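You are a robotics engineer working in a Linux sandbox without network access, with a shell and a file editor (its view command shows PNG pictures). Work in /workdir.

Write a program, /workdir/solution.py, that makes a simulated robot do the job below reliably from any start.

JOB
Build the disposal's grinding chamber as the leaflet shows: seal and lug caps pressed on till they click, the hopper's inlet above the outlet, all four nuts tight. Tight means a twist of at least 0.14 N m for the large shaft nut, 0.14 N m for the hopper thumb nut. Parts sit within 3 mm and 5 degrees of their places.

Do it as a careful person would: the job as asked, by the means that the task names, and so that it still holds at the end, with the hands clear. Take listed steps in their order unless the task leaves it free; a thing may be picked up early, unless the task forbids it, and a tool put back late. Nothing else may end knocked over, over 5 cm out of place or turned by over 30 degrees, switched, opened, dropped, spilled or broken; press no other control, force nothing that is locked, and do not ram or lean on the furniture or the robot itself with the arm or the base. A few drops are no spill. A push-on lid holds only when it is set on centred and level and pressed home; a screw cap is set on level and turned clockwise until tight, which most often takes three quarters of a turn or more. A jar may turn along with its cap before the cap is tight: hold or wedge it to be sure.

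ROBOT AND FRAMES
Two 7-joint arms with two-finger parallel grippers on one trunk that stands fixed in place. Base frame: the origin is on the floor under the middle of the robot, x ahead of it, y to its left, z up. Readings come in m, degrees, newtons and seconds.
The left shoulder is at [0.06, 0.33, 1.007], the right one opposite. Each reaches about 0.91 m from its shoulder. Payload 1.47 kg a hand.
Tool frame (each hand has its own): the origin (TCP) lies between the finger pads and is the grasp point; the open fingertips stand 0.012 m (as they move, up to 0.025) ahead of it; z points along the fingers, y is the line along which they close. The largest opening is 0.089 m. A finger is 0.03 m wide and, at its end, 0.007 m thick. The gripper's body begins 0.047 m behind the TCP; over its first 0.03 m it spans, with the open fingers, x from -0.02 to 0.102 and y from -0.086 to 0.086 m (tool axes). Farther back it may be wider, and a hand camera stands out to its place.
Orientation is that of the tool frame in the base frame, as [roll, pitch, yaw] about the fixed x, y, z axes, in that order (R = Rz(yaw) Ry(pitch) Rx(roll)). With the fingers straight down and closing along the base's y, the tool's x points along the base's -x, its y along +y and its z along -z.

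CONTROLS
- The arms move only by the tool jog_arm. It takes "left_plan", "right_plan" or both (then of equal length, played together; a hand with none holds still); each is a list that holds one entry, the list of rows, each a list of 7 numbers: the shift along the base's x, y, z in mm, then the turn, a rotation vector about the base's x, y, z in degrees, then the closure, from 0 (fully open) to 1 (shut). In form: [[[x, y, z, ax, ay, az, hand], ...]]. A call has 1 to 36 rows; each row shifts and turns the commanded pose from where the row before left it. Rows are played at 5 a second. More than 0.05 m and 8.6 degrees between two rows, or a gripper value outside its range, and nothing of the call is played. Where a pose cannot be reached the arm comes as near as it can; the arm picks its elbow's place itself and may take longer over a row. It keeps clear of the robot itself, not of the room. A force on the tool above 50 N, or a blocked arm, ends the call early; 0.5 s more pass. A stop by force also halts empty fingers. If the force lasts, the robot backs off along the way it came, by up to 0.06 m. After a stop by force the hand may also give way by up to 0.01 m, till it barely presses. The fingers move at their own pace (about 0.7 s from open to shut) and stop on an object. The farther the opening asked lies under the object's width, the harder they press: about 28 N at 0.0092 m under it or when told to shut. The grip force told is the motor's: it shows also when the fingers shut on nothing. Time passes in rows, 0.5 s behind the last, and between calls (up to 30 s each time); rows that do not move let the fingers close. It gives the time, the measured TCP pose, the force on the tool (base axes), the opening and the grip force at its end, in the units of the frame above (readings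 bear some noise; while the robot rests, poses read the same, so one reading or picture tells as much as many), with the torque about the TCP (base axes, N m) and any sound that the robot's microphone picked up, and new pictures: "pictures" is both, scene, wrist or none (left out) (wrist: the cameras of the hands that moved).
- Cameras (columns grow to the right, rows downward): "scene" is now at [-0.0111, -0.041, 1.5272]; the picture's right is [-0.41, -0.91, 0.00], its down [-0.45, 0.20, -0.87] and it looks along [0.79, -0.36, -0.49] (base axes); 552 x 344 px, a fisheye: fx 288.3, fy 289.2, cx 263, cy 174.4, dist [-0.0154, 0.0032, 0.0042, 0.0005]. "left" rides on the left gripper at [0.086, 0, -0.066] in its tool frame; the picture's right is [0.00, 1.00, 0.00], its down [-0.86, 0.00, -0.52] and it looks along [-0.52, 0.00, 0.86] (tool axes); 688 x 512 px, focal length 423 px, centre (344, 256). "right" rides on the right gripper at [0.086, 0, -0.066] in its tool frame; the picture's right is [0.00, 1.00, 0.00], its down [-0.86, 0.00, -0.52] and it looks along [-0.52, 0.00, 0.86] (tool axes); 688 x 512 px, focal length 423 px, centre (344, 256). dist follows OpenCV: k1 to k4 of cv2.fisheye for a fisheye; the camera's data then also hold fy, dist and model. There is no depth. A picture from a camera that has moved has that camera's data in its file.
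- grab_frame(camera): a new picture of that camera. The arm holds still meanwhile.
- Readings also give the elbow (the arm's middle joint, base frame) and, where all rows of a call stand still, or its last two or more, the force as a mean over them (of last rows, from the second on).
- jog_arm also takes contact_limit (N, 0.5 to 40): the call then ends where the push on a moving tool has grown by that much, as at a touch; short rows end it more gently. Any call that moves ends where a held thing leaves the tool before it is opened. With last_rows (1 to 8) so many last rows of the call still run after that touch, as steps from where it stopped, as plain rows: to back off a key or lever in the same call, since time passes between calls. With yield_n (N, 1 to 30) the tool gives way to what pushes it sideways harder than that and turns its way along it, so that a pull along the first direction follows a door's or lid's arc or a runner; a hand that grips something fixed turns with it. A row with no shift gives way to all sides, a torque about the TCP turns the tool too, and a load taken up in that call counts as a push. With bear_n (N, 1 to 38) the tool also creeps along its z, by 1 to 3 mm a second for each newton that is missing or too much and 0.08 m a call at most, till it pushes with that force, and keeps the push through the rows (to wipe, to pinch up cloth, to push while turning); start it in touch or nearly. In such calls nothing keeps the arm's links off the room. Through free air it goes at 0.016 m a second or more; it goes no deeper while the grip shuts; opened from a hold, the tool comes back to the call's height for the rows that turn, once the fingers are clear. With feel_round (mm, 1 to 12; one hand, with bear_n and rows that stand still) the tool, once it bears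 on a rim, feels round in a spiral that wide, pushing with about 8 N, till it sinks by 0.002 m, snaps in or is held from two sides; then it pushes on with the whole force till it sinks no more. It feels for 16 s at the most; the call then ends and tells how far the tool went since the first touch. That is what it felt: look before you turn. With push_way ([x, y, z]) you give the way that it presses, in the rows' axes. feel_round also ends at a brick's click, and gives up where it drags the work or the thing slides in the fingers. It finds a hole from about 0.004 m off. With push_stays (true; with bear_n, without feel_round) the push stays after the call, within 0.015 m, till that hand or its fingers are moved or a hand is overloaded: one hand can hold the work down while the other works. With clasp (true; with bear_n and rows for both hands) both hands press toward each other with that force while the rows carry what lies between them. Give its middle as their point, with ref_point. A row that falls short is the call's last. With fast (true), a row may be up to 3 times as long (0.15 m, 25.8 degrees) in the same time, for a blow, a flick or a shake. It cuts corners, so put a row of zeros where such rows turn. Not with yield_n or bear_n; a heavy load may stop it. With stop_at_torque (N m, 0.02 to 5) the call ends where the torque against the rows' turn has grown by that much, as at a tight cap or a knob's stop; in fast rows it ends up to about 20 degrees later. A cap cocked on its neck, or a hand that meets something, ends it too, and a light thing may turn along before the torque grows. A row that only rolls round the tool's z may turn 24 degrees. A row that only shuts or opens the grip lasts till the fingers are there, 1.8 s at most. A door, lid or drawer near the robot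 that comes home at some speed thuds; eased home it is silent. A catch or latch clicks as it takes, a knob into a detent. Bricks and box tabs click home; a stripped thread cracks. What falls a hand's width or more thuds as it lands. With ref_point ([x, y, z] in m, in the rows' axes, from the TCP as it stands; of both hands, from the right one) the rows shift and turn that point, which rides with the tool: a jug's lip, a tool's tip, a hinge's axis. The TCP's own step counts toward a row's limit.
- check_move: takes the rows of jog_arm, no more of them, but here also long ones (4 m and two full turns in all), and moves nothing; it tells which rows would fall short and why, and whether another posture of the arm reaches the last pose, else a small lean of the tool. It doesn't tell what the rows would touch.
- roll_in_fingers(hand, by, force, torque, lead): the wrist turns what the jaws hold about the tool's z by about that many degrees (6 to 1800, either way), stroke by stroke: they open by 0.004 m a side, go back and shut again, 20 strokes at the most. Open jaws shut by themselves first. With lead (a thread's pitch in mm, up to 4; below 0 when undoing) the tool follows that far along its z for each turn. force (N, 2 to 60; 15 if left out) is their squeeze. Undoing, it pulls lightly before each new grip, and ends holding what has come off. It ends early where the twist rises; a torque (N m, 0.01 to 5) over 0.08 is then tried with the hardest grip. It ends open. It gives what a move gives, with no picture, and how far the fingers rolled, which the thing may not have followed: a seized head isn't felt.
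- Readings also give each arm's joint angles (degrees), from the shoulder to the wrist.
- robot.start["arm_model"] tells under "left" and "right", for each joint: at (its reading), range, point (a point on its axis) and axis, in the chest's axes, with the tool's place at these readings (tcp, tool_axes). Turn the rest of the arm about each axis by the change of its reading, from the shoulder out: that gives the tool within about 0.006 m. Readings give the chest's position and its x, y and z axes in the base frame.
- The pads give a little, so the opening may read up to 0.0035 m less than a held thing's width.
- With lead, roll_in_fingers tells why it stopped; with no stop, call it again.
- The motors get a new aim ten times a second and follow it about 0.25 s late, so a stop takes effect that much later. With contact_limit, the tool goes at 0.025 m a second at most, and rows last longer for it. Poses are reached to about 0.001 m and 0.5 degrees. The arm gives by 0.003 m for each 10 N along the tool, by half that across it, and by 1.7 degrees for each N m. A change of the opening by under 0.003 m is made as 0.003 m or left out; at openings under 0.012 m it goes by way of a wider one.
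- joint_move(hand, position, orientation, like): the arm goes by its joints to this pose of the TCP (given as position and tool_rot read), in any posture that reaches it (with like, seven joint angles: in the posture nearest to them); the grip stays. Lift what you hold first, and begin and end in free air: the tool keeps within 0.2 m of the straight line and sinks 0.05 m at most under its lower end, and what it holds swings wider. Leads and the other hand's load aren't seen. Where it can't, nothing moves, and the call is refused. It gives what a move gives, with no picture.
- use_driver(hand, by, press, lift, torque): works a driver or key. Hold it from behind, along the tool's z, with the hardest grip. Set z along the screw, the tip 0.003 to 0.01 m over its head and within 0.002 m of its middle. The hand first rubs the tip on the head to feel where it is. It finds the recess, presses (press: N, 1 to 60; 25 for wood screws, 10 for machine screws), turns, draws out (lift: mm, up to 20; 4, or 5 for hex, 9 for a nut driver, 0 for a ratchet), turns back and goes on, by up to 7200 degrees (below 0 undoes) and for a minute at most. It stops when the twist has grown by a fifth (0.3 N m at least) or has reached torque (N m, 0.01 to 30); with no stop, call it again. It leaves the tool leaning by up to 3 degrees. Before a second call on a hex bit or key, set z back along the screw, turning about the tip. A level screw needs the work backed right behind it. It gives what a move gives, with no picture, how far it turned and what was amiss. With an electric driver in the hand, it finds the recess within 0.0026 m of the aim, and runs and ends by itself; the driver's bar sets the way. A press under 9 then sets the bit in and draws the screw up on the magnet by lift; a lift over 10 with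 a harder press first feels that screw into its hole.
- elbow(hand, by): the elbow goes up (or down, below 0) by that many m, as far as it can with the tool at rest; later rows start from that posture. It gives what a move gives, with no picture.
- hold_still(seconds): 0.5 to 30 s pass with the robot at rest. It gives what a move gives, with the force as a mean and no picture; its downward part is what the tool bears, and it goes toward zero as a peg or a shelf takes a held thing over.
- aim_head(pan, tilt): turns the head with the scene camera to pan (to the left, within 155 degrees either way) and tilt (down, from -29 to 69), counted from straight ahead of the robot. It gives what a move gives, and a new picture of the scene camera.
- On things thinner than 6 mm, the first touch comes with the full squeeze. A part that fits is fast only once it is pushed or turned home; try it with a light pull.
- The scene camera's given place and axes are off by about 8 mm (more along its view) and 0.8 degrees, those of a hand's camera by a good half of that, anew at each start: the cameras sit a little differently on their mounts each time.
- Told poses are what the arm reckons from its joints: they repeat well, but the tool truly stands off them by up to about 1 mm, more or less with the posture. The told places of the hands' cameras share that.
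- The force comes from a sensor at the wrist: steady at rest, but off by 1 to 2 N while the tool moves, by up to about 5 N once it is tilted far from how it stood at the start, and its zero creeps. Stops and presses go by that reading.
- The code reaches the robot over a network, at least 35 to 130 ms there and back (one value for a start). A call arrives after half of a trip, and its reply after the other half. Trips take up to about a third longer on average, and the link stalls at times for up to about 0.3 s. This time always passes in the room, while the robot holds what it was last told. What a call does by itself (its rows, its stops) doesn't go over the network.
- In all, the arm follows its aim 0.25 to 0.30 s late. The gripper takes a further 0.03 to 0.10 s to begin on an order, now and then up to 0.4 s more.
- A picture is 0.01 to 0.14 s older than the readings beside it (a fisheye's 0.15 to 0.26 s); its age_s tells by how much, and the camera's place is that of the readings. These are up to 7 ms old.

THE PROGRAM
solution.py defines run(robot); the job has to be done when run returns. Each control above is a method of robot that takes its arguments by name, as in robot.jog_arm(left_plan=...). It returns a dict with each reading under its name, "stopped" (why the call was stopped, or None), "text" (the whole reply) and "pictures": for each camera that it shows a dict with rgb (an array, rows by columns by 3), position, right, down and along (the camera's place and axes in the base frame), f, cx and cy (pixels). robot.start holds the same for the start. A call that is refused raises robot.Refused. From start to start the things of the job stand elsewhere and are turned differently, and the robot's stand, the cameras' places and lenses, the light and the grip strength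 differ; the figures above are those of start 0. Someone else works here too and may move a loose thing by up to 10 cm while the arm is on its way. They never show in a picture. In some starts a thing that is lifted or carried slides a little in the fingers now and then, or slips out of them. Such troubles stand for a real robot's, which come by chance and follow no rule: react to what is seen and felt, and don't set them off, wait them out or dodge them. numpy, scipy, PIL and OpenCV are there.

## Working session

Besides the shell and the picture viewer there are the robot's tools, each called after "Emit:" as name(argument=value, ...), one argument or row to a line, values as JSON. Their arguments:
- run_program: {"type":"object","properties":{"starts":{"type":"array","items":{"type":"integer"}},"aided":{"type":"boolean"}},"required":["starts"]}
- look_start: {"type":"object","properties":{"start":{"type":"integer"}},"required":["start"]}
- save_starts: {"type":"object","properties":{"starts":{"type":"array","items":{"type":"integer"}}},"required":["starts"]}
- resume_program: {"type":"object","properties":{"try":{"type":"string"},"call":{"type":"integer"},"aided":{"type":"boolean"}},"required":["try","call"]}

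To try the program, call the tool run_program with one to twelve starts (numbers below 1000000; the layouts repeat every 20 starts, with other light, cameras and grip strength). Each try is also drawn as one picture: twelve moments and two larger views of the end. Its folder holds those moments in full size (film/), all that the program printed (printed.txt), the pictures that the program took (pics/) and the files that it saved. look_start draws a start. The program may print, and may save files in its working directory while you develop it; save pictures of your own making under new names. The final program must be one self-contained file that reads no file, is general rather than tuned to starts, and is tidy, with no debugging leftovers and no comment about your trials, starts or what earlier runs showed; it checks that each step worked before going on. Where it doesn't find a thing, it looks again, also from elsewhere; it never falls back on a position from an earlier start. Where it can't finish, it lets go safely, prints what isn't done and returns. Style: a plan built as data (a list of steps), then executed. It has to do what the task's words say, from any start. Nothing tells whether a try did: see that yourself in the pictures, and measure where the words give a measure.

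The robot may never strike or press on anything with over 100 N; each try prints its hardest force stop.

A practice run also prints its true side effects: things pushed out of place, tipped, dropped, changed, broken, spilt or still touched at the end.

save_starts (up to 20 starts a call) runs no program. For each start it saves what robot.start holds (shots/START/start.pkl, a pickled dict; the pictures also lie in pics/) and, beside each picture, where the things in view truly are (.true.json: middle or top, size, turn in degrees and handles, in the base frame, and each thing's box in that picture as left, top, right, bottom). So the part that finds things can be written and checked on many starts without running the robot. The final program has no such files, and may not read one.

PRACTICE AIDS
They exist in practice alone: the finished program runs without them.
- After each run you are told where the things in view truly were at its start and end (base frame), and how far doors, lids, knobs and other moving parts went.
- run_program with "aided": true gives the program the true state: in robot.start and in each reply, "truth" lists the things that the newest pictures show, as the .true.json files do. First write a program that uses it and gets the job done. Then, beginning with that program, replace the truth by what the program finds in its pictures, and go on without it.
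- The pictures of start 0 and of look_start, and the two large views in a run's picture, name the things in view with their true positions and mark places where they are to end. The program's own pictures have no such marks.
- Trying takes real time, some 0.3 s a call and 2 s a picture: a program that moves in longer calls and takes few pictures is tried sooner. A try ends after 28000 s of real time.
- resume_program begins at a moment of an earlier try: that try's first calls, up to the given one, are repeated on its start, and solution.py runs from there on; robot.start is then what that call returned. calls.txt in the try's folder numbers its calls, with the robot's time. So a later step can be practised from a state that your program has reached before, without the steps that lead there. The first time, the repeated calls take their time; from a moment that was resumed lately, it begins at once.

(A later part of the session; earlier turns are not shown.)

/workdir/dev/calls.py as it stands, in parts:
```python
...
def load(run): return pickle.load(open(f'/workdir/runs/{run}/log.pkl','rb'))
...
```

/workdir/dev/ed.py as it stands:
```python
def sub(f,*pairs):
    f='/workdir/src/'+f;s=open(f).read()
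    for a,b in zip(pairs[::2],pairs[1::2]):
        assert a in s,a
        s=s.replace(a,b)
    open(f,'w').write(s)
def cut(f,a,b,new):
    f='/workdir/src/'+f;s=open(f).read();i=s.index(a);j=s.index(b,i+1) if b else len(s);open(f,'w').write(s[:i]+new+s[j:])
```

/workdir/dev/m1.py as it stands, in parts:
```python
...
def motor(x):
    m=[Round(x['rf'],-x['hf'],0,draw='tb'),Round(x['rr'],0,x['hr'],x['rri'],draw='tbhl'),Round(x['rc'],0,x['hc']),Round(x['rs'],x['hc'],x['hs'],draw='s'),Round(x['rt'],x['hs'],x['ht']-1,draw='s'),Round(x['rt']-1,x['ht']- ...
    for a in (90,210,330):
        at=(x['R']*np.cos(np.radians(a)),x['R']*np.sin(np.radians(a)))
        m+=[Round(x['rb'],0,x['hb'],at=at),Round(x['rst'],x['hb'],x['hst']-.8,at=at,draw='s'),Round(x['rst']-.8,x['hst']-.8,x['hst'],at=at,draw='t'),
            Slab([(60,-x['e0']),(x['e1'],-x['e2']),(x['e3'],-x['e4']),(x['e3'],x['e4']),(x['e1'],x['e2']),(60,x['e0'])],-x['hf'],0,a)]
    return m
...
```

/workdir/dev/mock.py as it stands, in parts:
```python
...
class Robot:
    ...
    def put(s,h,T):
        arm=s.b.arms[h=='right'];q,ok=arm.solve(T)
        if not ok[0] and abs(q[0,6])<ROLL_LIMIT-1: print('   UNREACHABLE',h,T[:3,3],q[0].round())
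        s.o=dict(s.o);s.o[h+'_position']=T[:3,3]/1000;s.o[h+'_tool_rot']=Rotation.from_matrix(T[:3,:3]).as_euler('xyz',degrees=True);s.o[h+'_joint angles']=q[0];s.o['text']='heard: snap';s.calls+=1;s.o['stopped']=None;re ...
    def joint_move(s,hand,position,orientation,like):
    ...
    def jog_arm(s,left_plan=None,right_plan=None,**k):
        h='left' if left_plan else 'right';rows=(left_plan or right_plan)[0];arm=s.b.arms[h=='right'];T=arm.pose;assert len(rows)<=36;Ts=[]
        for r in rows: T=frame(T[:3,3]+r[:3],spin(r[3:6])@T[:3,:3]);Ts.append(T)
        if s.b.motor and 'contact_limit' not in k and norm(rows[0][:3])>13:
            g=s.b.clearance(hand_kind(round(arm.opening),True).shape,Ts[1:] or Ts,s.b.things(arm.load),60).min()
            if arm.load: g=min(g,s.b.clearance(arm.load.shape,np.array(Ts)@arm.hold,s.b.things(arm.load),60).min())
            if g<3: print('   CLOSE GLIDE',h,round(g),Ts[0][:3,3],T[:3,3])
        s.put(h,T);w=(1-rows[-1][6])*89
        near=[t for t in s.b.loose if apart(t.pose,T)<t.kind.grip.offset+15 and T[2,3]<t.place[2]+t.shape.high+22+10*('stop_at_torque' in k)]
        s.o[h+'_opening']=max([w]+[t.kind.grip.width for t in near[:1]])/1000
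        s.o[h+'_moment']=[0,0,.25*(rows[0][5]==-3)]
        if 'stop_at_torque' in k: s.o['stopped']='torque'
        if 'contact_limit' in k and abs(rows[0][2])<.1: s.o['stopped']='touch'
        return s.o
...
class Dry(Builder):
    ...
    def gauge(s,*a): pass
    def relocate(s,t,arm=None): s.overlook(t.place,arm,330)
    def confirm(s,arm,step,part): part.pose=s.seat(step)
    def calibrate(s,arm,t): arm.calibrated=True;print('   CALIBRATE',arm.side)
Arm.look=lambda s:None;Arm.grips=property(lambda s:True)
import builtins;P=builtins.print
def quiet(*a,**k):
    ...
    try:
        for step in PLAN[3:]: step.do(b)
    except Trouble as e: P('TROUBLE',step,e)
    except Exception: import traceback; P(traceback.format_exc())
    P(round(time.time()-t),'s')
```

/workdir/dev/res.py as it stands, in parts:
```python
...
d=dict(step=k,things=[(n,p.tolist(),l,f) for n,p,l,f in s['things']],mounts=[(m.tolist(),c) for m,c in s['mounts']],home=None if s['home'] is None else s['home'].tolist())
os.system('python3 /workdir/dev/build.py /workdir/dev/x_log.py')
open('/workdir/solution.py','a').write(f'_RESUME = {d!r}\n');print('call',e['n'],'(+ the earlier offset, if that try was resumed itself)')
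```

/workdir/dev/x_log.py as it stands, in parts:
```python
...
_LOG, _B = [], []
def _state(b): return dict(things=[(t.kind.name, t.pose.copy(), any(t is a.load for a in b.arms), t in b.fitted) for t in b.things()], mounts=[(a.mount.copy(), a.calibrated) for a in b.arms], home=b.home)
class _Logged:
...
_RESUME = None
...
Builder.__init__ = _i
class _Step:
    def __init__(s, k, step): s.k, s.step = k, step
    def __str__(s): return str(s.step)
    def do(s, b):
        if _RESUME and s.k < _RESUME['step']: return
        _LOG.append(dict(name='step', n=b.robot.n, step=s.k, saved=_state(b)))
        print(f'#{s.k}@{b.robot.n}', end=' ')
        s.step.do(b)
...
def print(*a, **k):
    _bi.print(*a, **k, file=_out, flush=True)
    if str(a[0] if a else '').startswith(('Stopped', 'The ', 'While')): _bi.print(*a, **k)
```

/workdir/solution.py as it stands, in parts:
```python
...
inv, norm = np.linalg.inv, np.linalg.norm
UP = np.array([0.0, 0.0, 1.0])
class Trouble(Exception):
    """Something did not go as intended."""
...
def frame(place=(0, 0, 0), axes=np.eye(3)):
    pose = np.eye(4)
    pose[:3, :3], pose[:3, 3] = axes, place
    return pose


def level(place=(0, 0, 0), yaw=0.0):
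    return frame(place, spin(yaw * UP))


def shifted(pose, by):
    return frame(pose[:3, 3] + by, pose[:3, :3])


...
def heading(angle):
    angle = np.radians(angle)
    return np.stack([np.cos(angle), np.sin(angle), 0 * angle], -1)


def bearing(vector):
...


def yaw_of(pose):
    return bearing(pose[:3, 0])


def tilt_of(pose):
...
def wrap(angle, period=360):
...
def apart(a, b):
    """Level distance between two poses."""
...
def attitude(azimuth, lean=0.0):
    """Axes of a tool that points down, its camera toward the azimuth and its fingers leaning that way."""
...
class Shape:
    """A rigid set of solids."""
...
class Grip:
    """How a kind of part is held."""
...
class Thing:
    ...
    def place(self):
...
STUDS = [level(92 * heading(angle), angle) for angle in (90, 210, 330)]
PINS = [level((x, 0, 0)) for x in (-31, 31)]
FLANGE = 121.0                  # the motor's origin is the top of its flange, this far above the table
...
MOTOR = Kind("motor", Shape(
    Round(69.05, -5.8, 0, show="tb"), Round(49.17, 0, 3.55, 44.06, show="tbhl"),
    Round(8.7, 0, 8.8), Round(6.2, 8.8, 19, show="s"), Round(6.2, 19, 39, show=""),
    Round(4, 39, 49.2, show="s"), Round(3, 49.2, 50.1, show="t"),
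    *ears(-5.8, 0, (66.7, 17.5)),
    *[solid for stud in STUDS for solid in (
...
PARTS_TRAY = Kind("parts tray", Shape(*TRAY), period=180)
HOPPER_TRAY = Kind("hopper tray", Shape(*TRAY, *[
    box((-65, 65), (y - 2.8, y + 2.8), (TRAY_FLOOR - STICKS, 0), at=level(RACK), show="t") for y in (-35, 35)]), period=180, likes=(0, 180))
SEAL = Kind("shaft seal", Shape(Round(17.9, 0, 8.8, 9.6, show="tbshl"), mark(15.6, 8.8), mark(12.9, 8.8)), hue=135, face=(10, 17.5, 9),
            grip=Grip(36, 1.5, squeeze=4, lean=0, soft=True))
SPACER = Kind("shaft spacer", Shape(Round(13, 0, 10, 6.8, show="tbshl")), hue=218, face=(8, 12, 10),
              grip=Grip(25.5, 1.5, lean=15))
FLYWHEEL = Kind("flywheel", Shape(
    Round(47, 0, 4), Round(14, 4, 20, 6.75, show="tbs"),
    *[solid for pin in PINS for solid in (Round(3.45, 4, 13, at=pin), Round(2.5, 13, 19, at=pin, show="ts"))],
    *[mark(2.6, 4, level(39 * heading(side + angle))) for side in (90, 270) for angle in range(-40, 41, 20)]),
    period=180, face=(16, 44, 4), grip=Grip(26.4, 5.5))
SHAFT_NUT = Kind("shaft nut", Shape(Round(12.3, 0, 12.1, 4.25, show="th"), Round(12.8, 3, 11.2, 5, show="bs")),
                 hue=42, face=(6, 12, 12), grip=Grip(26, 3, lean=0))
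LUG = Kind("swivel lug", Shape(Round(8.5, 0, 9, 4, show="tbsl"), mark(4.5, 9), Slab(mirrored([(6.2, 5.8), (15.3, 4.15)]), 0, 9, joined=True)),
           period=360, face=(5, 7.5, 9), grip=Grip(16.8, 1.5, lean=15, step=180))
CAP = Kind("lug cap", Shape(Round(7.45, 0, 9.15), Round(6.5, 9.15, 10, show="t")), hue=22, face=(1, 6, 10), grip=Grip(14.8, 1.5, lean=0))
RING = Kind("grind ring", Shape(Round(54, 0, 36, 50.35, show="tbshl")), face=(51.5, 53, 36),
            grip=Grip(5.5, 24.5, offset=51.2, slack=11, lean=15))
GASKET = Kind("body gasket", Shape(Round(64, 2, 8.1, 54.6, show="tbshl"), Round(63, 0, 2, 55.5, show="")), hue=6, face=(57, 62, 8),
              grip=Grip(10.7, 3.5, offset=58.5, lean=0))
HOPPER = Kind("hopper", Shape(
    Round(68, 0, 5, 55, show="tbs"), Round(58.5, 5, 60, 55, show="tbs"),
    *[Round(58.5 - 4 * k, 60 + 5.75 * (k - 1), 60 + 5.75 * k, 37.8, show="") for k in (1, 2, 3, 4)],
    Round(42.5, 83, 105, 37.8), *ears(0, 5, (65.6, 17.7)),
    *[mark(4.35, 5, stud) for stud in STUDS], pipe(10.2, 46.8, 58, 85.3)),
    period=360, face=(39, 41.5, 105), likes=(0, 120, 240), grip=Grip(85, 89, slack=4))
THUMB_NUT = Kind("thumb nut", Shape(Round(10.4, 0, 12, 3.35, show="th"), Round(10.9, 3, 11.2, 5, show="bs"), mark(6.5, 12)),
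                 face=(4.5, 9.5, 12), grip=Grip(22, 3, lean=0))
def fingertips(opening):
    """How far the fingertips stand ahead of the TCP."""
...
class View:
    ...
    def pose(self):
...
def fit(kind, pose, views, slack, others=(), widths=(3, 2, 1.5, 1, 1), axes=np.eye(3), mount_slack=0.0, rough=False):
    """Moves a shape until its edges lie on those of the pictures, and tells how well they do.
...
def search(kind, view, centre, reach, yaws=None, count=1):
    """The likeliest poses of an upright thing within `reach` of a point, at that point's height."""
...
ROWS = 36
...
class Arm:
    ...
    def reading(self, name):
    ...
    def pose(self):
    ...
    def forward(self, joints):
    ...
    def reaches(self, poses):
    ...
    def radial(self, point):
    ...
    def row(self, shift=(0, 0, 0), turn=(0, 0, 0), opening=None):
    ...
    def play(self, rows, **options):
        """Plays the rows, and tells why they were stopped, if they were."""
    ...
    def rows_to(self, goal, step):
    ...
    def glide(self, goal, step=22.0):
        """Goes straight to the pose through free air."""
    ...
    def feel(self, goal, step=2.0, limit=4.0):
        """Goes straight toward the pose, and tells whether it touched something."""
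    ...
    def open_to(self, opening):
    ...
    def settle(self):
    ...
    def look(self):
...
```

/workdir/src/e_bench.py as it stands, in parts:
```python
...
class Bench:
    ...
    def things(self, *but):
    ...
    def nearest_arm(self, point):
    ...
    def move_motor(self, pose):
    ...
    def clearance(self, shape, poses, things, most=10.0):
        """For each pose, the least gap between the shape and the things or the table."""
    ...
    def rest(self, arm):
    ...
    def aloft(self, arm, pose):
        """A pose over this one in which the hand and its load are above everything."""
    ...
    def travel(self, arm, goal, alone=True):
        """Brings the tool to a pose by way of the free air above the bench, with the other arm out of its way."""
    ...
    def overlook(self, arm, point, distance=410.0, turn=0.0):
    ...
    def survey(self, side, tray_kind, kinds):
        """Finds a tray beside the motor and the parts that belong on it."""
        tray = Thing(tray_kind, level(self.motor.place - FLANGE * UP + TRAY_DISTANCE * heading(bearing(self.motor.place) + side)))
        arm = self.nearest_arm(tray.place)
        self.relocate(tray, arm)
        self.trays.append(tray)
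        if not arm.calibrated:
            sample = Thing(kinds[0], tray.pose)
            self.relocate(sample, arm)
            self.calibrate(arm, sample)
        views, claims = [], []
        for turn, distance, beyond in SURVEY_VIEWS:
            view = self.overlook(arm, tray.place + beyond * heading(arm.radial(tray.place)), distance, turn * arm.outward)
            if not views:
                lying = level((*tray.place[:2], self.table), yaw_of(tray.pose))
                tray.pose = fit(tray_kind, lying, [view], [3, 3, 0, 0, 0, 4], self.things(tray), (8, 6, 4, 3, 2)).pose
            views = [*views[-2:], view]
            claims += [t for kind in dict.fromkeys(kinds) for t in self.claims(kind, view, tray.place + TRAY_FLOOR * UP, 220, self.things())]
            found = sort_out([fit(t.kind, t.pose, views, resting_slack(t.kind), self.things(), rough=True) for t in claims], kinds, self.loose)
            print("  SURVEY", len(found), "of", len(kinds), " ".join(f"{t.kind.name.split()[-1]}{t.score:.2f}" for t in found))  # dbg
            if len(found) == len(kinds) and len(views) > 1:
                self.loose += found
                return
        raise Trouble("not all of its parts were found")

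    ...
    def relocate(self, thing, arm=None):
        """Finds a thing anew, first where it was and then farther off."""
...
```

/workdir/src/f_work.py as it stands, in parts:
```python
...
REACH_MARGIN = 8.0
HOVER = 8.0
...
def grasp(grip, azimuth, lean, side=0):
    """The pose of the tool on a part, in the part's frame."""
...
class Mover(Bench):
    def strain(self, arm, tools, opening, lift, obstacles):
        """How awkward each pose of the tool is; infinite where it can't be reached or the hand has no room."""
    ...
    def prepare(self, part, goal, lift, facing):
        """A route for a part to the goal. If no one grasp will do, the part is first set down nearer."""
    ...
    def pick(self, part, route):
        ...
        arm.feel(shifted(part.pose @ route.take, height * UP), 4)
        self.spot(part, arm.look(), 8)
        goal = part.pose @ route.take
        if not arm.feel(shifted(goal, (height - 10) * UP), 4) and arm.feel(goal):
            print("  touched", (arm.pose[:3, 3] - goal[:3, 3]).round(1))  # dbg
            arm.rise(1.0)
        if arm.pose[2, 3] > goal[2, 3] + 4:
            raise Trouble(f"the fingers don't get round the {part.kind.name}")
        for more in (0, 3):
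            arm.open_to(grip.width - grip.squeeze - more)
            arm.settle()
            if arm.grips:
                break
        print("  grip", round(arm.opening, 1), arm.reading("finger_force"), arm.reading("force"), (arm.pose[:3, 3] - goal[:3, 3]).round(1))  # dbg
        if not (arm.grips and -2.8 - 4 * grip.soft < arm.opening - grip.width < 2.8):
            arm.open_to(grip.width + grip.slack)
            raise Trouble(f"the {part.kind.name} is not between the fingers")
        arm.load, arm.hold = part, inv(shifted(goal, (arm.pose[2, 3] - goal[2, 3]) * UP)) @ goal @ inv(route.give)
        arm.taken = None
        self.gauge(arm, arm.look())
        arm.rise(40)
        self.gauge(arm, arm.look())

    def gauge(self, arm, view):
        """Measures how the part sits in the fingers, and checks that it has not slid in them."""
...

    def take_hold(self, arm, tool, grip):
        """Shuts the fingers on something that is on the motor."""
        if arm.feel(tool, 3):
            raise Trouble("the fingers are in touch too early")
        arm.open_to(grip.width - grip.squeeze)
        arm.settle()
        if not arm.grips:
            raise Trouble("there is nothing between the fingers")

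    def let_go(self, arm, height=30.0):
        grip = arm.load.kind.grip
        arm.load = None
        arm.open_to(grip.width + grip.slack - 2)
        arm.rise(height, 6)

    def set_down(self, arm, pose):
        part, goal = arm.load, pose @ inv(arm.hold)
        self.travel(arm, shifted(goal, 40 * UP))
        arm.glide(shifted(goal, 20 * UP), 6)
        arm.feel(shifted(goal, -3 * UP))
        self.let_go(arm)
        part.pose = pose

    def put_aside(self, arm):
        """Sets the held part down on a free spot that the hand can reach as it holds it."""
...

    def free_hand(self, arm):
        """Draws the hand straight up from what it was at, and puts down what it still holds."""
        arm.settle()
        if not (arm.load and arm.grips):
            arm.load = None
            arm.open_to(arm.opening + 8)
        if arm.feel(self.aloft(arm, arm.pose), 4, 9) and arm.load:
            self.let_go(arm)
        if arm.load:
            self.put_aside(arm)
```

```bash
cd /workdir/dev; cat > /tmp/e3.py <<'EOF'
import sys; sys.path.insert(0,'/workdir/dev')
from ed import *
cut('f_work.py','        for more in (0, 3):','        arm.load, arm.hold = part','''        self.shut(arm, grip)
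''')
cut('f_work.py','    def take_hold(self','    def let_go','''    def shut(self, arm, grip):
        """Shuts the fingers, and checks that what they hold has the right width."""
        for more in (0, 3):
            arm.open_to(grip.width - grip.squeeze - more)
            arm.settle()
            if arm.grips:
                break
        print("  grip", round(arm.opening, 1), arm.reading("finger_force"), arm.reading("force"))  # dbg
        if not (arm.grips and -2.8 - 4 * grip.soft < arm.opening - grip.width < 2.8):
            arm.open_to(grip.width + grip.slack)
            raise Trouble("it is not between the fingers")

    def take_hold(self, arm, tool, grip):
        """Lowers the open fingers round something that is on the motor, and shuts them."""
        if arm.feel(tool, 3) and arm.pose[2, 3] > tool[2, 3] + 3:
            raise Trouble("the fingers don't get round it")
        self.shut(arm, grip)

''')
cut('f_work.py','    def free_hand(self',None,'''    def free_hand(self, arm):
        """Draws the hand straight up from what it was at, and puts down what it still holds."""
        arm.settle()
        if not (arm.load and arm.grips):
            arm.load = None
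            arm.open_to(arm.opening + 8)
        if arm.feel(self.aloft(arm, arm.pose), 4, 9) and arm.load:
            self.let_go(arm)
        if arm.load:
            self.put_aside(arm)
''')
open('/workdir/src/g_build.py','w').write('''

# ---------------------------------------------------------------- screwing a nut on

SNUG, ENOUGH, TIGHT = 0.11, 0.16, 0.2     # N m; the job asks for 0.14
GIVE = 0.06                     # mm that the hand yields between strokes for each newton that pushes it aside


class Wrench:
    """A hand that turns a nut on its thread, stroke by stroke between two azimuths."""

    def __init__(self, arm, grip, pitch, seat, height, low, high):
        self.arm, self.grip, self.pitch = arm, grip, pitch
        self.seat, self.height = seat, height       # the height of the seat, and that of the nut over it as its turns tell
        self.middle, self.span = (low + high) / 2, high - low
        self.wide = grip.width + 5

    def roll(self, angle, opening):
        count = int(abs(angle) / 23) + 1
        return [self.arm.row(self.pitch * angle / count / 360 * UP, angle / count * UP, opening)] * count + [self.arm.row(opening=opening)]

    def wind_back(self):
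        arm = self.arm
        level_with_nut = self.seat + max(0, self.height) + self.grip.tips + fingertips(self.grip.width)
        shift = [*arm.reading("force")[:2] * GIVE, level_with_nut - arm.pose[2, 3]]
        return [arm.row(opening=self.wide), arm.row(shift, opening=self.wide),
                *self.roll(self.span / 2 - wrap(yaw_of(arm.pose) - self.middle), self.wide)]

    def run_down(self):
        """Makes a few quick strokes, and tells whether the nut has come snug."""
        arm = self.arm
        arm.asked = self.grip.width - 4
        rows, onward = self.wind_back(), [arm.row(), *self.roll(-self.span, arm.asked)]
        again = [arm.row(opening=self.wide), *self.roll(self.span, self.wide), *onward]
        repeats = (ROWS - 1 - len(rows) - len(onward)) // len(again)
        stopped = arm.play([*rows, *onward, *again * repeats, arm.row()], stop_at_torque=SNUG)
        print(f"[{self.height:.1f} M{arm.reading('moment')[2]:.2f} F{norm(arm.reading('force')):.0f}]" if stopped else ".", end="")  # dbg
        if stopped and "torque" not in stopped:
            raise Trouble(stopped)
        if not stopped and not arm.grips:
            raise Trouble("the nut is not between the fingers")
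        self.height -= self.pitch * self.span * (repeats + 1) / (1 + bool(stopped)) / 360
        return bool(stopped)

    def tighten(self):
        """Turns on in small steps, and tells the greatest twist that was read at rest."""
        arm = self.arm
        arm.play(self.wind_back())
        zero, most = arm.reading("moment")[2], 0.0
        arm.open_to(self.grip.width - 12)
        print("{", end="")  # dbg
        for _ in range(int(min(self.span, 60) / 3)):
            arm.play([arm.row(turn=-3 * UP)])
            most = max(most, arm.reading("moment")[2] - zero)
            print(round(100 * (arm.reading("moment")[2] - zero)), end=" ")  # dbg
            if most >= TIGHT:
                break
        print("}", end="")  # dbg
        return most

    def screw(self):
        self.arm.play([self.arm.row(-0.5 * UP), *self.roll(-self.span, self.arm.asked)], stop_at_torque=2 * SNUG)
        while self.height > -6 * self.pitch:
            if self.run_down():
                for wanted in (TIGHT, TIGHT, ENOUGH, ENOUGH):
                    if (twist := self.tighten()) >= wanted:
                        print(" stroke", round(self.span))  # dbg
                        return
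                    if twist < SNUG / 2:
                        break
        raise Trouble("the nut does not get tight")


# ---------------------------------------------------------------- the steps

SEATED = 2.5                    # the job allows 3
SHAFT_GRIP = Grip(12.4, 12, slack=16)


@dataclass
class Survey:
    """Find a tray to one side of the motor, and its parts."""
    side: float
    tray: Kind
    parts: list
    attempts = 2

    def __str__(self):
        return f"finding the {self.tray.name}"

    def do(self, builder):
        builder.survey(self.side, self.tray, self.parts)


@dataclass
class Chore:
    """Something that is done to the motor as a whole."""
    text: str
    do: object
    attempts = 3

    def __str__(self):
        return self.text


@dataclass
class Mount:
    """Put a part on. Heights count from its seat, which is given in the frame of the motor or of the fitted `guide`."""
    kind: Kind
    seat: np.ndarray
    entry: float                # the height at which it begins to slide over something
    rests: float = 0.0          # the height up to which it may stay before it is pressed, screwed or let fall
    guide: Kind = MOTOR
    snaps: float = 0.0          # the force with which it is pressed on till it clicks
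    pitch: float = 0.0          # of its thread
    drop: float = 0.0           # the height at which the fingers have to let it go
    blind: bool = False         # whether it hides its seat, which is then looked at beforehand
    attempts = 8

    def __str__(self):
        return f"fitting a {self.kind.name}"

    def do(self, builder):
        builder.mount(self)


class Builder(Mover):
    def __init__(self, robot):
        super().__init__(robot)
        self.home = None                        # where the motor stood, if it has been drawn nearer
        self.part, self.fast = None, False      # the part that is being fitted, and whether it needs no more pressing or screwing

    def carry_out(self, step):
        """Does a step. After a mishap it frees the hand, looks where things are now, and goes on from there."""
        for attempt in range(step.attempts):
            try:
                if attempt:
                    self.recover(step)
                return step.do(self)
            except Trouble as trouble:
                print(f"While {step}: {trouble}.")
        raise Trouble("it went wrong too often")

    def release(self, step):
        """Frees the hand that was at work. A part that is down on its seat stays there."""
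        if arm := self.active:
            if arm.load and self.over_seat(step) and self.height(step) <= step.rests + 2:
                arm.load = None
            self.free_hand(arm)

    def recover(self, step):
        self.release(step)
        near = self.part and apart(self.part.pose, self.seat(step)) < 60
        if self.motor:
            self.relocate(self.motor, self.arms[1])
        if self.part and not (near and self.locate(self.arms[1], step)):
            self.relocate(self.part)

    def withdraw(self, step):
        try:
            self.release(step)
            self.clear_hands()
        except Trouble as trouble:
            print(f"The hands are not clear: {trouble}.")

    # where the part is to go

    def guide(self, step):
        return next(thing for thing in (self.motor, *self.fitted) if thing.kind is step.guide)

    def seat(self, step):
        guide = self.guide(step)
        return (guide.pose if guide.kind.period else frame(guide.place, self.motor.pose[:3, :3])) @ step.seat

    def height(self, step):
        return self.part.place[2] - self.seat(step)[2, 3]

    def over_seat(self, step):
        return apart(self.part.pose, self.seat(step)) < SEATED

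    def seated(self, step):
        return self.fast and self.over_seat(step) and self.height(step) < SEATED + step.drop

    def examine(self, thing, view, turns=(0,)):
        """A thing that has hardly moved, as a picture shows it; it may have made one of the turns."""
        slack, others = [1, 1, 0.5, 0, 0, 2 * bool(thing.kind.period)], self.things(thing)
        starts = [thing.pose @ level(yaw=turn) for turn in turns] + search(thing.kind, view, thing.place, 6, [yaw_of(thing.pose)])
        return max((fit(thing.kind, pose, [view], slack, others, (4, 3, 2, 1.5, 1, 1)) for pose in starts), key=lambda seen: seen.score)

    def track(self, guide, view):
        """Updates the pose of the motor or a fitted part from a picture, and tells whether it is still about where it was."""
        seen = self.examine(guide, view, (-7, -3.5, 0, 3.5, 7) if guide.kind is FLYWHEEL else (0,))
        print("  track", guide.kind.name.split()[-1], (seen.place - guide.place).round(1), round(wrap(yaw_of(seen.pose) - yaw_of(guide.pose)), 1), round(seen.score, 2))  # dbg
        if seen.score < 0.4:
            return False
        riders = {MOTOR: self.fitted, FLYWHEEL: [t for t in self.fitted if t.kind in (LUG, CAP)]}.get(guide.kind, [])
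        for rider in riders:
            rider.pose = seen.pose @ inv(guide.pose) @ rider.pose
        guide.pose = seen.pose
        return True

    def sight(self, guide, view):
        if not self.track(guide, view):
            raise Trouble(f"the {guide.kind.name} is no longer where it was")

    def locate(self, arm, step):
        """Looks for the part on or over its seat, from several sides if need be, and tells whether it is there."""
        part, tilt = self.part, 5 * bool(step.drop)
        slack = [0.5, 0.5, 4, tilt, tilt, 3 * bool(part.kind.period)]
        for turn in (None, 0, 60, -60):
            view = arm.look() if turn is None else self.overlook(arm, self.seat(step)[:3, 3], 230, turn)
            self.track(self.guide(step), view)
            seat = self.seat(step)
            for height in np.arange(0, step.entry, 5):
                seen = fit(part.kind, shifted(seat, height * UP), [view], slack, self.things(part), (5, 4, 3, 2, 1.5, 1, 1))
                if seen.score > 0.5 and apart(seen.pose, seat) < SEATED:
                    print("  CONFIRM", turn or "", (seen.place - seat[:3, 3]).round(1), round(wrap(yaw_of(seen.pose) - yaw_of(seat)), 1), round(tilt_of(seen.pose), 1) or "", round(seen.score, 2))  # dbg
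                    part.pose = seen.pose
                    return True
        return False

    # fitting a part

    def mount(self, step):
        if not self.part:
            self.part = min((t for t in self.loose if t.kind is step.kind), key=lambda t: apart(t.pose, self.motor.pose))
            self.fast = not (step.pitch or step.snaps)
        if not self.seated(step) and not (self.locate(self.put_on(step), step) and self.seated(step)):
            raise Trouble("it does not show on its seat")
        self.part.pose = level(self.part.place - self.height(step) * UP, yaw_of(self.part.pose))
        self.loose.remove(self.part)
        self.fitted.append(self.part)
        self.part = None

    def put_on(self, step):
        """Brings the part onto its seat, makes it fast and lets go. Returns the arm that did it."""
        part, strokes = self.part, self.strokes(step) if step.pitch else {}
        facing = {arm: high for arm, (_, high) in strokes.items()}
        goal, lift = shifted(self.seat(step), step.drop * UP), step.entry + HOVER - step.drop
        arm = (self.take_again if self.over_seat(step) else self.fetch)(step, goal, lift, facing)
        if not self.over_seat(step) or self.height(step) > step.rests + 2:
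            self.insert(arm, step)
        if step.pitch:
            arm.load = None
            Wrench(arm, step.kind.grip, step.pitch, self.seat(step)[2, 3], self.height(step), *strokes[arm]).screw()
        if step.snaps:
            self.press(arm, step)
        self.fast = True
        self.let_go(arm, part.kind.grip)
        return arm

    def fetch(self, step, goal, lift, facing):
        route = self.prepare(self.part, goal, lift, facing)
        if step.blind:
            self.travel(route.arm, shifted(goal @ route.give, (lift + 20) * UP))
            self.sight(self.guide(step), route.arm.look())
        self.pick(self.part, route)
        return route.arm

    def take_again(self, step, goal, lift, facing):
        """Takes hold of a part that is on the way down to its seat."""
        grip, route = step.kind.grip, self.route(self.part, goal, lift, step.kind.grip.lean, facing, goal)
        if not (arm := route.arm):
            raise Trouble("it is out of reach")
        height = self.height(step)
        self.travel(arm, shifted(self.seat(step) @ route.give, max(step.entry + HOVER, height + 20) * UP))
        arm.open_to(grip.width + grip.slack - 2)
        self.track(self.guide(step), arm.look())
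        self.take_hold(arm, shifted(self.seat(step) @ route.give, height * UP), grip)
        arm.load, arm.hold, arm.taken, arm.clicked = self.part, inv(route.give), None, False
        arm.settle()
        return arm

    def insert(self, arm, step):
        def lower(limit):
            arm.feel(shifted(arm.pose, (step.drop - 3 - self.height(step)) * UP), 1.8, limit)

        arm.clicked = False
        self.travel(arm, shifted(self.seat(step), (step.entry + HOVER) * UP) @ inv(arm.hold))
        for _ in range(2):
            self.gauge(arm, view := arm.look())
            if not step.blind:
                self.sight(self.guide(step), view)
            tool = self.seat(step) @ inv(arm.hold)
            arm.glide(shifted(tool, (step.entry + 3) * UP), 4)
            arm.feel(shifted(tool, (step.drop - 3) * UP), 1.8)
            print("  down", (self.part.place - self.seat(step)[:3, 3]).round(1), round(arm.reading("force")[2]))  # dbg
            if self.height(step) > step.rests + 1:
                lower(6)
                print("  again", (self.part.place - self.seat(step)[:3, 3]).round(1), round(arm.reading("force")[2]))  # dbg
            if self.height(step) > step.rests + 2 and arm.grips:
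                arm.play([arm.row()] * 3, bear_n=8, feel_round=3, push_way=[0, 0, -1])
                print("  FELT", (self.part.place - self.seat(step)[:3, 3]).round(1), arm.reading("force"))  # dbg
                lower(4)
            missed = step.blind and self.height(step) < step.rests / 2 - 2
            if self.height(step) <= step.rests + 2 and arm.grips and not missed:
                return
            arm.feel(shifted(arm.pose, (step.entry + HOVER - self.height(step)) * UP), 3, 9)
        raise Trouble("it does not go on")

    def press(self, arm, step):
        """Presses the held part on till it clicks. A soft one is let go and pressed on its top."""
        grip = step.kind.grip
        if grip.soft:
            self.let_go(arm, grip, step.kind.shape.high + 4)
            arm.open_to(grip.width - 15)
        start = arm.pose
        for more in (0, 5, 10):
            arm.feel(shifted(start, -40 * UP), 1.5, step.snaps + more)
            print("  press", more, arm.clicked, round(arm.pose[2, 3] - self.seat(step)[2, 3] - fingertips(arm.opening), 1), round(arm.reading("force")[2]))  # dbg
            if grip.soft or not arm.clicked:
                arm.glide(start, 3)
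            if arm.clicked:
                return
        raise Trouble("it does not click")

    def strokes(self, step):
        """For each arm that can turn a nut on its seat, the azimuths between which it can."""
        seat, grip, strokes = self.seat(step), step.kind.grip, {}
        for arm in self.arms:
            azimuths = arm.radial(seat[:3, 3]) + np.arange(-178, 179, 4)
            tools = [frame(seat[:3, 3]) @ grasp(grip, azimuth, 0) for azimuth in azimuths]
            free = np.isfinite(self.strain(arm, tools, grip.width + grip.slack - 2, step.entry + HOVER, self.things(self.part)))
            runs = np.flatnonzero(np.diff(np.r_[0, free, 0])).reshape(-1, 2)
            if len(runs) and np.diff(runs).max() > 4:
                first, last = runs[np.diff(runs).argmax()]
                middle, half = (azimuths[first] + azimuths[last - 1]) / 2, min(57, (azimuths[last - 1] - azimuths[first]) / 2)
                strokes[arm] = middle - half, middle + half
        if not strokes:
            raise Trouble("no hand has room to turn it")
        return strokes

    def true_up(self):
        """Turns the flywheel, which has play on its shaft, back by a cap, and then each lug by itself."""
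        (wheel,), caps, lugs = ([t for t in self.fitted if t.kind is kind] for kind in (FLYWHEEL, CAP, LUG))
        arm = self.arms[1]
        for _ in range(5):
            view = self.overlook(arm, wheel.place, 200, wrap(yaw_of(self.motor.pose) + 90 - arm.radial(wheel.place), 180))
            self.sight(self.motor, view)
            self.sight(wheel, view)
            for lug in lugs:
                lug.pose = self.examine(lug, view, range(-12, 13, 6)).pose
            askew = {t: wrap(yaw_of(t.pose) - yaw_of(self.motor.pose), t.kind.period) for t in (wheel, *lugs)}
            print("  askew", np.round(list(askew.values()), 1))  # dbg
            if not (thing := next((t for t in askew if abs(askew[t]) > 2.2), None)):
                return
            self.twiddle(arm, min(caps, key=lambda cap: apart(cap.pose, arm.pose)) if thing is wheel else thing, thing.place, -askew[thing])
        raise Trouble("they stay askew")

    def twiddle(self, arm, part, pivot, angle):
        """Takes hold of a fitted part and turns it about a pivot."""
        grip = part.kind.grip
        tools = [level(part.place, yaw_of(self.motor.pose if part.kind is CAP else part.pose)) @ grasp(grip, azimuth, 0) for azimuth in (0, 180)]
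        tool = tools[self.strain(arm, tools, grip.width + grip.slack, 30, self.things()).argmin()]
        arm.open_to(grip.width + grip.slack)
        self.travel(arm, shifted(tool, 35 * UP))
        self.take_hold(arm, tool, grip)
        arm.glide(level(pivot, angle) @ level(-pivot) @ arm.pose, 1)
        self.let_go(arm, grip)

    # the motor as a whole

    def needs(self, motor):
        """The arms and the places of their tools that are the hardest to reach, for a pose of the motor."""
        nuts = [(self.arms[1], motor @ stud @ shifted(grasp(THUMB_NUT.grip, 0, 0), 35 * UP)) for stud in STUDS]
        arm = self.nearest_arm(next(t for t in self.loose if t.kind is GASKET).place)
        return nuts + [(arm, frame(motor[:3, 3] + 45 * UP) @ grasp(GASKET.grip, arm.radial(motor[:3, 3]) - 90, 0, 1))]

    def comfortable(self, motors, margin):
        fine = np.ones(len(motors), bool)
        for column in zip(*map(self.needs, motors)):
            arm = column[0][0]
            places = [pose[:3, 3] + (REACH_MARGIN + margin) * heading(arm.radial(pose[:3, 3])) for _, pose in column]
            fine &= arm.reaches([frame(place, attitude(arm.radial(place))) for place in places])
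        return fine

    def draw_motor(self):
        """Pulls the motor by its shaft until the hands reach all its studs."""
        for _ in range(3):
            if self.comfortable([self.motor.pose], 2)[0]:
                return
            back = bearing(-self.motor.place)
            shifts = np.array([far * heading(back + aside) for far in range(15, 181, 5) for aside in range(-60, 61, 6)])
            shifts = shifts[self.comfortable([shifted(self.motor.pose, shift) for shift in shifts], 10)]
            if not len(shifts):
                break
            base = Shape(*[solid for solid in MOTOR.shape.solids if solid.rough])
            gaps = np.min([self.clearance(base, [shifted(self.motor.pose, share * shift + 8 * UP) for shift in shifts],
                                          self.things(self.motor), 8) for share in (0.5, 1)], 0)
            best = (norm(shifts, axis=1) + 15 * (8 - gaps)).argmin()
            print("DRAW", shifts[best].round(), gaps[best].round())  # dbg
            self.pull(self.arms[1], shifts[best])
        raise Trouble("the motor's studs are out of reach")

    def pull(self, arm, shift):
        grip = SHAFT_GRIP
        tools = [frame(self.motor.place) @ grasp(grip, bearing(shift) + side * turn, lean)
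                 for lean in range(0, 31, 5) for turn in (90, 105, 120, 135) for side in (-1, 1)]
        costs = self.strain(arm, tools, grip.width + grip.slack, 50, self.things()) + np.arange(len(tools))
        if not np.isfinite(costs).any():
            raise Trouble("the motor is out of reach")
        on_shaft = inv(self.motor.pose) @ tools[costs.argmin()]
        self.travel(arm, shifted(self.motor.pose @ on_shaft, 50 * UP))
        arm.open_to(grip.width + grip.slack)
        self.sight(self.motor, arm.look())
        self.take_hold(arm, self.motor.pose @ on_shaft, grip)
        self.home = self.motor.place if self.home is None else self.home
        arm.glide(shifted(arm.pose, shift * (1 + 2 / norm(shift))), 4)
        self.let_go(arm, grip, 50)
        self.move_motor(shifted(self.motor.pose, shift))
        self.relocate(self.motor, arm)
        print("  motor", (self.motor.place - self.home).round(1), round(yaw_of(self.motor.pose), 1))  # dbg

    def return_motor(self):
        for _ in range(3):
            if self.home is None or norm(way := (self.home - self.motor.place) * (1, 1, 0)) < 25:
                return
            print("RETURN", way.round(1), round(yaw_of(self.motor.pose), 1))  # dbg
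            self.push(way / norm(way), norm(way))
        raise Trouble("the motor is not back in its place")

    def push(self, ahead, distance):
        """Pushes the motor with shut fingers, low on its body so that it can't tip, and without bearing down on it."""
        point = self.motor.place + (55 - FLANGE) * UP - 70 * ahead
        tools = [frame(point - fingertips(0) * axes[:, 2], axes) for axes in (attitude(bearing(ahead), lean) for lean in range(55, 86, 2))]
        costs = {arm: sum(self.strain(arm, [shifted(tool, -back * ahead) for tool in tools], 0, 0, self.things()) for back in (5, 55))
                 for arm in self.arms}
        arm = min(costs, key=lambda arm: costs[arm].min() + 20 * (arm is not self.active))
        if not np.isfinite(costs[arm]).any():
            raise Trouble("no hand has room to push the motor")
        touch = tools[costs[arm].argmin()]
        print("   lean", arm.side, round(180 - tilt_of(touch)), np.isfinite(costs[arm]).sum(), costs[arm].min().round())  # dbg
        self.travel(arm, self.aloft(arm, shifted(touch, -55 * ahead)))
        arm.open_to(0)
        self.travel(arm, shifted(touch, -55 * ahead))
        if arm.feel(shifted(touch, 15 * ahead), 4):
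            start, zero = arm.pose, arm.reading("force")
            print("  touch", (arm.pose[:3, 3] - touch[:3, 3]).round(1), end=" ")  # dbg
            for _ in range(int(distance / 5) + 2):
                force = arm.reading("force") - zero
                print(f"{force @ ahead:.0f}/{force[2]:.0f}", end=" ")  # dbg
                if norm(force) > 30 or arm.play([arm.row(5 * ahead + np.clip(0.15 * force[2], -1, 1) * UP)]):
                    break
            self.move_motor(shifted(self.motor.pose, apart(arm.pose, start) * ahead))
        for _ in range(2):
            arm.play(arm.rows_to(shifted(arm.pose, -30 * ahead), 8))
        self.relocate(self.motor, arm)
        print("  back", (self.motor.place - self.home).round(1), round(yaw_of(self.motor.pose), 1))  # dbg

    def clear_hands(self):
        for arm in self.arms:
            self.rest(arm)


# ---------------------------------------------------------------- the plan

PLAN = [
    Chore("finding the motor", Builder.find_motor),
    Survey(-90, PARTS_TRAY, [RING, FLYWHEEL, SEAL, SPACER, SHAFT_NUT, CAP, CAP, LUG, LUG, THUMB_NUT, THUMB_NUT, THUMB_NUT]),
    Survey(90, HOPPER_TRAY, [GASKET, HOPPER]),
    Chore("drawing the motor within reach", Builder.draw_motor),
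    Mount(SEAL, level(), entry=50, rests=9, snaps=30),
    Mount(SPACER, level(9 * UP), entry=41),
    Mount(FLYWHEEL, level(19 * UP), entry=31),
    Mount(SHAFT_NUT, level(40 * UP), entry=10, rests=8.5, pitch=1.25),
    *[Mount(LUG, shifted(pin, 4 * UP), entry=15, guide=FLYWHEEL) for pin in PINS],
    *[Mount(CAP, shifted(pin, 13.5 * UP), entry=5.5, rests=2.5, guide=FLYWHEEL, snaps=16) for pin in PINS],
    Chore("truing up the flywheel and its lugs", Builder.true_up),
    Mount(RING, level(), entry=51),
    Mount(GASKET, level(), entry=51, rests=32.5, drop=32, guide=RING),
    Mount(HOPPER, level(8 * UP), entry=43, blind=True),
    *[Mount(THUMB_NUT, shifted(stud, 13 * UP), entry=13, rests=7, pitch=1.0, blind=True) for stud in STUDS],
    Chore("pushing the motor back to its place", Builder.return_motor),
    Chore("clearing the hands", Builder.clear_hands),
]


def run(robot):
    builder = Builder(robot)
    for number, step in enumerate(PLAN):
        try:
            builder.carry_out(step)
        except Trouble as trouble:
            print(f"Stopped while {step}: {trouble}.")
            print("Not done: " + "; ".join(map(str, PLAN[number:])) + ".")
            builder.withdraw(step)
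            return
    print("The grinding chamber is built.")
''')
sub('f_work.py','''    def let_go(self, arm, height=30.0):
        grip = arm.load.kind.grip
        arm.load = None''','''    def let_go(self, arm, grip, height=30.0):
        arm.load = None''',
'''        self.let_go(arm)
        part.pose = pose''','''        self.let_go(arm, part.kind.grip)
        part.pose = pose''',
'''            self.let_go(arm)
        if arm.load:''','''            self.let_go(arm, arm.load.kind.grip)
        if arm.load:''')
sub('e_bench.py','''        self.trays.append(tray)
''','''        self.trays = [other for other in self.trays if other.kind is not tray_kind] + [tray]
''')
EOF
python3 /tmp/e3.py
cat > build.py <<'EOF'
import sys,glob
src=''.join(open(f).read() for f in sorted(glob.glob('/workdir/src/[a-z]_*.py')))
if len(sys.argv)==1: src=''.join(l for l in src.splitlines(True) if not l.rstrip().endswith('# dbg'))
for f in sys.argv[1:]: src+='\n'+open(f).read()
compile(src,'solution.py','exec')
open('/workdir/solution.py','w').write(src.rstrip()+'\n')
EOF
python3 - <<'EOF'
f='/workdir/dev/x_log.py';s=open(f).read()
a=s.index('class _Step:');b=s.index('import builtins')
s=s[:a]+'''_carry = Builder.carry_out
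def _c(b, step):
    k = [s is step for s in PLAN].index(True)
    if _RESUME and k < _RESUME['step']: return
    _LOG.append(dict(name='step', n=b.robot.n, step=k, saved=_state(b)))
    print(f'#{k}@{b.robot.n}', end=' ')
    _carry(b, step)
Builder.carry_out = _c
_run = run
def run(robot):
    try: _run(_Logged(robot))
    finally: _pk.dump(_LOG, open('log.pkl', 'wb'))
'''+s[b:]
open(f,'w').write(s)
f='/workdir/dev/mock.py';s=open(f).read()
s=s.replace("def relocate(s,t,arm=None): s.overlook(t.place,arm,330)","def relocate(s,t,arm=None): s.overlook(arm,t.place,330)")
s=s.replace("def confirm(s,arm,step,part): part.pose=s.seat(step)","def locate(s,arm,step): s.part.pose=s.seat(step);return True\n    def shut(s,arm,grip): arm.open_to(grip.width-grip.squeeze)")
s=s.replace("        if 'stop_at_torque' in k: s.o['stopped']='torque'","        if 'stop_at_torque' in k: s.o['stopped']='torque'\n        if 'contact_limit' in k and arm.load and rows[0][2]<-1 and s.b.cur.blind and apart(arm.load.pose,s.b.motor.pose)<100: s.put(h,shifted(T,(3+s.b.cur.rests-1)*UP))")
s=s.replace("for step in PLAN[3:]: step.do(b)","for step in PLAN[3:]: b.cur=step;step.do(b)")
s=s.replace("        s.o=dict(s.o);s.o[h+'_position']","        if h=='right': s.ey=min(getattr(s,'ey',0),arm.forward(q)[3][0,3,1])\n        s.o=dict(s.o);s.o[h+'_position']")
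s=s.replace("P(round(time.time()-t),'s')","P(round(time.time()-t),'s','elbow',round(r.ey))")
open(f,'w').write(s)
EOF
python3 build.py x_log.py && (python3 mock.py 0 1 2 3 4 5 6 7 8 9 > /tmp/a.txt 2>&1 & python3 mock.py 10 11 12 13 14 15 17 18 19 > /tmp/b.txt 2>&1; wait); cat /tmp/a.txt /tmp/b.txt | cut -c1-520
```

```text
== 0 DRAW [-40.  -1.   0.] 8.0; seal:r0/0 spacer:r0/0 flywheel:r10/12 nut:r0/1 ~114 lug:r0/3    CLOSE GLIDE right 3 [ 629.29 -101.6   967.54] [ 629.29 -101.6   933.48]; lug:r0/3 cap:r0/1 cap:r0/1 ring:r0/2 gasket:l0/7    UNREACHABLE left [ 623.11 -131.4  1046.58] [41. 53.  0. 30. -5. 84. 19.]; hopper:l15/21 nut:r0/7 ~72 nut:r0/11 ~72 nut:r0/4 ~68 RETURN [40.   0.6  0. ] -97.0;    lean right 57 2 17.0; 13 s elbow -339

== 1 seal:r0/0 spacer:r0/0 flywheel:r0/2 nut:r0/1 ~114 lug:r0/2    CLOSE GLIDE right 3 [447.12   8.04 967.54] [447.12   8.04 933.48]; lug:r0/2 cap:r0/1 cap:r0/1 ring:r0/1 gasket:l0/6 hopper:l0/6 nut:r0/7 ~72 nut:r0/2 ~68 nut:r0/6 ~48 11 s elbow -331

== 2 DRAW [-86. -51.  -0.] 8.0; seal:r0/0 spacer:r0/0 flywheel:r5/7 nut:r0/1 ~114 lug:r0/3    CLOSE GLIDE right 3 [584.8  -13.8  967.54] [584.8  -13.8  933.48]; lug:r0/3 cap:r0/1 cap:r0/1 ring:r0/2 gasket:l0/6 hopper:l5/11 nut:r0/1 ~68 nut:r0/5 ~68 nut:r0/7 ~68 RETURN [86.2 50.8  0. ] -89.0;    lean right 59 7 3.0; 13 s elbow -344

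== 3 DRAW [-68. -15.   0.] 8.0; seal:r0/0 spacer:r0/0 flywheel:r10/12 nut:r0/1 ~114 lug:r0/3    CLOSE GLIDE right 3 [611.81 -51.87 967.54] [611.81 -51.87 933.48]; lug:r0/3 cap:r0/1 cap:r0/1 ring:r0/2 gasket:l0/6 hopper:l10/16 nut:r0/4 ~72 nut:r0/8 ~72 nut:r0/3 ~64 RETURN [68.4 14.9  0. ] -95.0;    lean left 59 16 9.0; 12 s elbow -334

== 4 DRAW [-43. -14.   0.] 8.0; seal:r0/0 spacer:r0/0 flywheel:r15/19 nut:r0/1 ~114 lug:r0/3    CLOSE GLIDE right 3 [ 638.54 -119.47  967.54] [ 638.54 -119.47  933.48]; lug:r0/3 cap:r0/1 cap:r0/1 ring:r10/12 gasket:l0/7 hopper:l15/21    UNREACHABLE left [ 630.08  -88.34 1045.57] [37. 52.  0. 30. -1. 89.  4.]; hopper:l10/20 nut:r0/8 ~24 nut:r0/5 ~72 nut:r0/2 ~68 RETURN [42.9 13.6  0. ] 103.0;    lean right 61 16 1.0; 25 s elbow -339

== 5 seal:r0/0 spacer:r0/0 flywheel:r10/11 nut:r0/1 ~114 lug:r0/1    CLOSE GLIDE right 3 [ 587.09 -114.17  967.54] [ 587.09 -114.17  933.48]; lug:r0/1 cap:r0/0 cap:r0/0 ring:r0/1 gasket:l0/7 hopper:l20/36 nut:r0/6 ~72 nut:r0/10 ~28 nut:r0/0 ~68 11 s elbow -343

== 6 seal:r0/0 spacer:r0/0 flywheel:r0/0 nut:r0/1 ~114 lug:r0/2    CLOSE GLIDE right 3 [ 499.57 -447.8   967.54] [ 499.57 -447.8   933.48]; lug:r0/2 cap:r0/0 cap:r0/0 ring:r0/1 gasket:r0/6 hopper:r10/21    CLOSE GLIDE right 1 [ 592.22 -418.81 1014.02] [ 592.22 -418.81  942.99]; nut:r0/7 ~72 nut:r0/8 ~24 nut:r0/4 ~72 10 s elbow -445

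== 7 seal:r0/0 spacer:r0/0 flywheel:r10/16 nut:r0/1 ~114 lug:r0/1    CLOSE GLIDE right 3 [ 581.62 -141.33  967.54] [ 581.62 -141.33  933.48]; lug:r0/1 cap:r0/0 cap:r0/0 ring:r0/1 gasket:l0/7 hopper:l20/37 nut:r0/5 ~72 nut:r0/4 ~48 nut:r0/7 ~72 10 s elbow -351

== 8 seal:r0/0 spacer:r0/0 flywheel:r0/2 nut:r0/1 ~114 lug:r0/2    CLOSE GLIDE right 3 [453.58  25.03 967.54] [453.58  25.03 933.48]; lug:r0/2 cap:r0/1 cap:r0/1 ring:r0/1 gasket:l0/6 hopper:l0/6 nut:r0/0 ~68 nut:r0/9 ~72 nut:r0/6 ~44 12 s elbow -339

== 9 DRAW [-113.  -19.    0.] 8.0; seal:r0/0 spacer:r0/0 flywheel:r20/23 nut:r0/1 ~114 lug:r0/3    CLOSE GLIDE right 3 [615.44 -95.56 967.54] [615.44 -95.56 933.48]; lug:r0/2 cap:r0/1 cap:r0/1 ring:r0/3 gasket:l0/7 hopper:l15/21 nut:r0/3 ~72 nut:r0/5 ~68 nut:r0/2 ~68 RETURN [113.4  19.3   0. ] -85.0;    lean left 59 16 8.0; 13 s elbow -358

== 10 DRAW [-71. -23.   0.] 8.0; seal:r0/0 spacer:r0/0 flywheel:r5/7 nut:r0/1 ~114 lug:r0/3    CLOSE GLIDE right 3 [618.3  -67.81 967.54] [618.3  -67.81 933.48]; lug:r0/3 cap:r0/1 cap:r0/1 ring:r0/2 gasket:l0/7 hopper:l10/16 nut:r0/3 ~72 nut:r0/7 ~72 nut:r0/2 ~64 RETURN [71.5 22.8  0. ] -96.0;    lean right 61 13 1.0; 12 s elbow -339

== 11 DRAW [-62. -19.   0.] 8.0; seal:r0/0 spacer:r0/0 flywheel:r5/6 nut:r0/1 ~114 lug:r0/3    CLOSE GLIDE right 3 [608.41  -2.73 967.54] [608.41  -2.73 933.48]; lug:r0/3 cap:r0/1 cap:r0/1 ring:r0/1 gasket:l0/6 hopper:l0/5 nut:r0/1 ~68 nut:r0/6 ~72 nut:r0/2 ~44 RETURN [62.2 18.8  0. ] -107.0;    lean left 59 16 9.0; 11 s elbow -350

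== 12 DRAW [-49. -10.   0.] 8.0; seal:r0/0 spacer:r0/0 flywheel:r15/19 nut:r0/1 ~114 lug:r0/2    CLOSE GLIDE right 3 [607.35 -82.9  967.54] [607.35 -82.9  933.48]; lug:r0/1 cap:r0/0 cap:r0/0 ring:r0/2 gasket:l0/7 hopper:l20/34 nut:r0/8 ~72 nut:r0/8 ~24 nut:r0/4 ~72 RETURN [49.   9.9  0. ] -12.0;    lean left 59 16 8.0; 10 s elbow -335

== 13 DRAW [-103.  -19.    0.] 8.0; seal:r0/0 spacer:r0/0 flywheel:r15/21 nut:r0/1 ~114 lug:r0/1    CLOSE GLIDE right 3 [567.47 -49.18 967.54] [567.47 -49.18 933.48]; lug:r0/1 cap:r0/0 cap:r0/0 ring:r0/2 gasket:l0/6 hopper:l15/29 nut:r0/6 ~72 nut:r0/7 ~52 nut:r0/1 ~68 RETURN [103.3  18.7   0. ] 17.0;    lean left 59 16 10.0; 13 s elbow -313

== 14 DRAW [-145.  -10.    0.] 8.0; seal:r0/0 spacer:r0/0 flywheel:r0/1 nut:r0/1 ~114 lug:r0/3 lug:r0/2    CLOSE GLIDE right 3 [601.2  -29.37 967.54] [601.2  -29.37 933.48]; lug:r0/2 cap:r0/0 cap:r0/0 ring:r0/1 gasket:l0/6 hopper:l5/12 nut:r0/6 ~72 nut:r0/3 ~68 nut:r0/8 ~68 RETURN [144.7   9.8   0. ] -167.0;    lean right 59 5 15.0; 19 s elbow -352

== 15 DRAW [-60.  -7.   0.] 8.0; seal:r0/0 spacer:r0/0 flywheel:r0/0 nut:r0/1 ~114 lug:r0/1    CLOSE GLIDE right 3 [586.93 -72.92 967.54] [586.93 -72.92 933.48]; lug:r0/1 cap:r0/0 cap:r0/0 ring:r0/1 gasket:l0/6 hopper:l10/23 nut:r0/9 ~72 nut:r0/5 ~44 nut:r0/4 ~72 RETURN [59.6  7.1  0. ] 8.0;    lean left 59 16 9.0; 14 s elbow -345

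== 17 DRAW [-84. -32.   0.] 8.0; seal:r0/0 spacer:r0/0 flywheel:r15/20 nut:r0/1 ~114 lug:r0/3    CLOSE GLIDE right 3 [598.4  -97.5  967.54] [598.4  -97.5  933.48]; lug:r0/2 cap:r0/1 cap:r0/1 ring:r5/8 gasket:l0/6 hopper:l20/26 hopper:l5/15 nut:r0/8 ~48 nut:r0/4 ~72 nut:r0/6 ~72 RETURN [83.9 32.5  0. ] 86.0;    lean right 61 13 1.0; 21 s elbow -336

== 18 DRAW [-38. -13.   0.] 8.0; seal:r0/0 spacer:r0/0 flywheel:r5/9 nut:r0/1 ~114 lug:r0/3    CLOSE GLIDE right 3 [ 621.61 -113.81  967.54] [ 621.61 -113.81  933.48]; lug:r0/3 cap:r0/1 cap:r0/1 ring:r0/2 gasket:l0/7 hopper:l20/26 nut:r0/1 ~68 nut:r0/12 ~72 nut:r0/2 ~68 RETURN [37.9 12.8  0. ] -90.0;    lean right 61 8 1.0; 14 s elbow -356

== 19 DRAW [-15.   1.   0.] 8.0; seal:r0/0 spacer:r0/0 flywheel:r0/1 nut:r0/1 ~114 lug:r0/3    CLOSE GLIDE right 3 [609.64 -97.67 967.54] [609.64 -97.67 933.48]; lug:r0/3 cap:r0/1 cap:r0/1 ring:r0/2 gasket:l0/7 hopper:l15/22 nut:r0/5 ~72 nut:r0/6 ~68 nut:r0/8 ~72 14 s elbow -361
```

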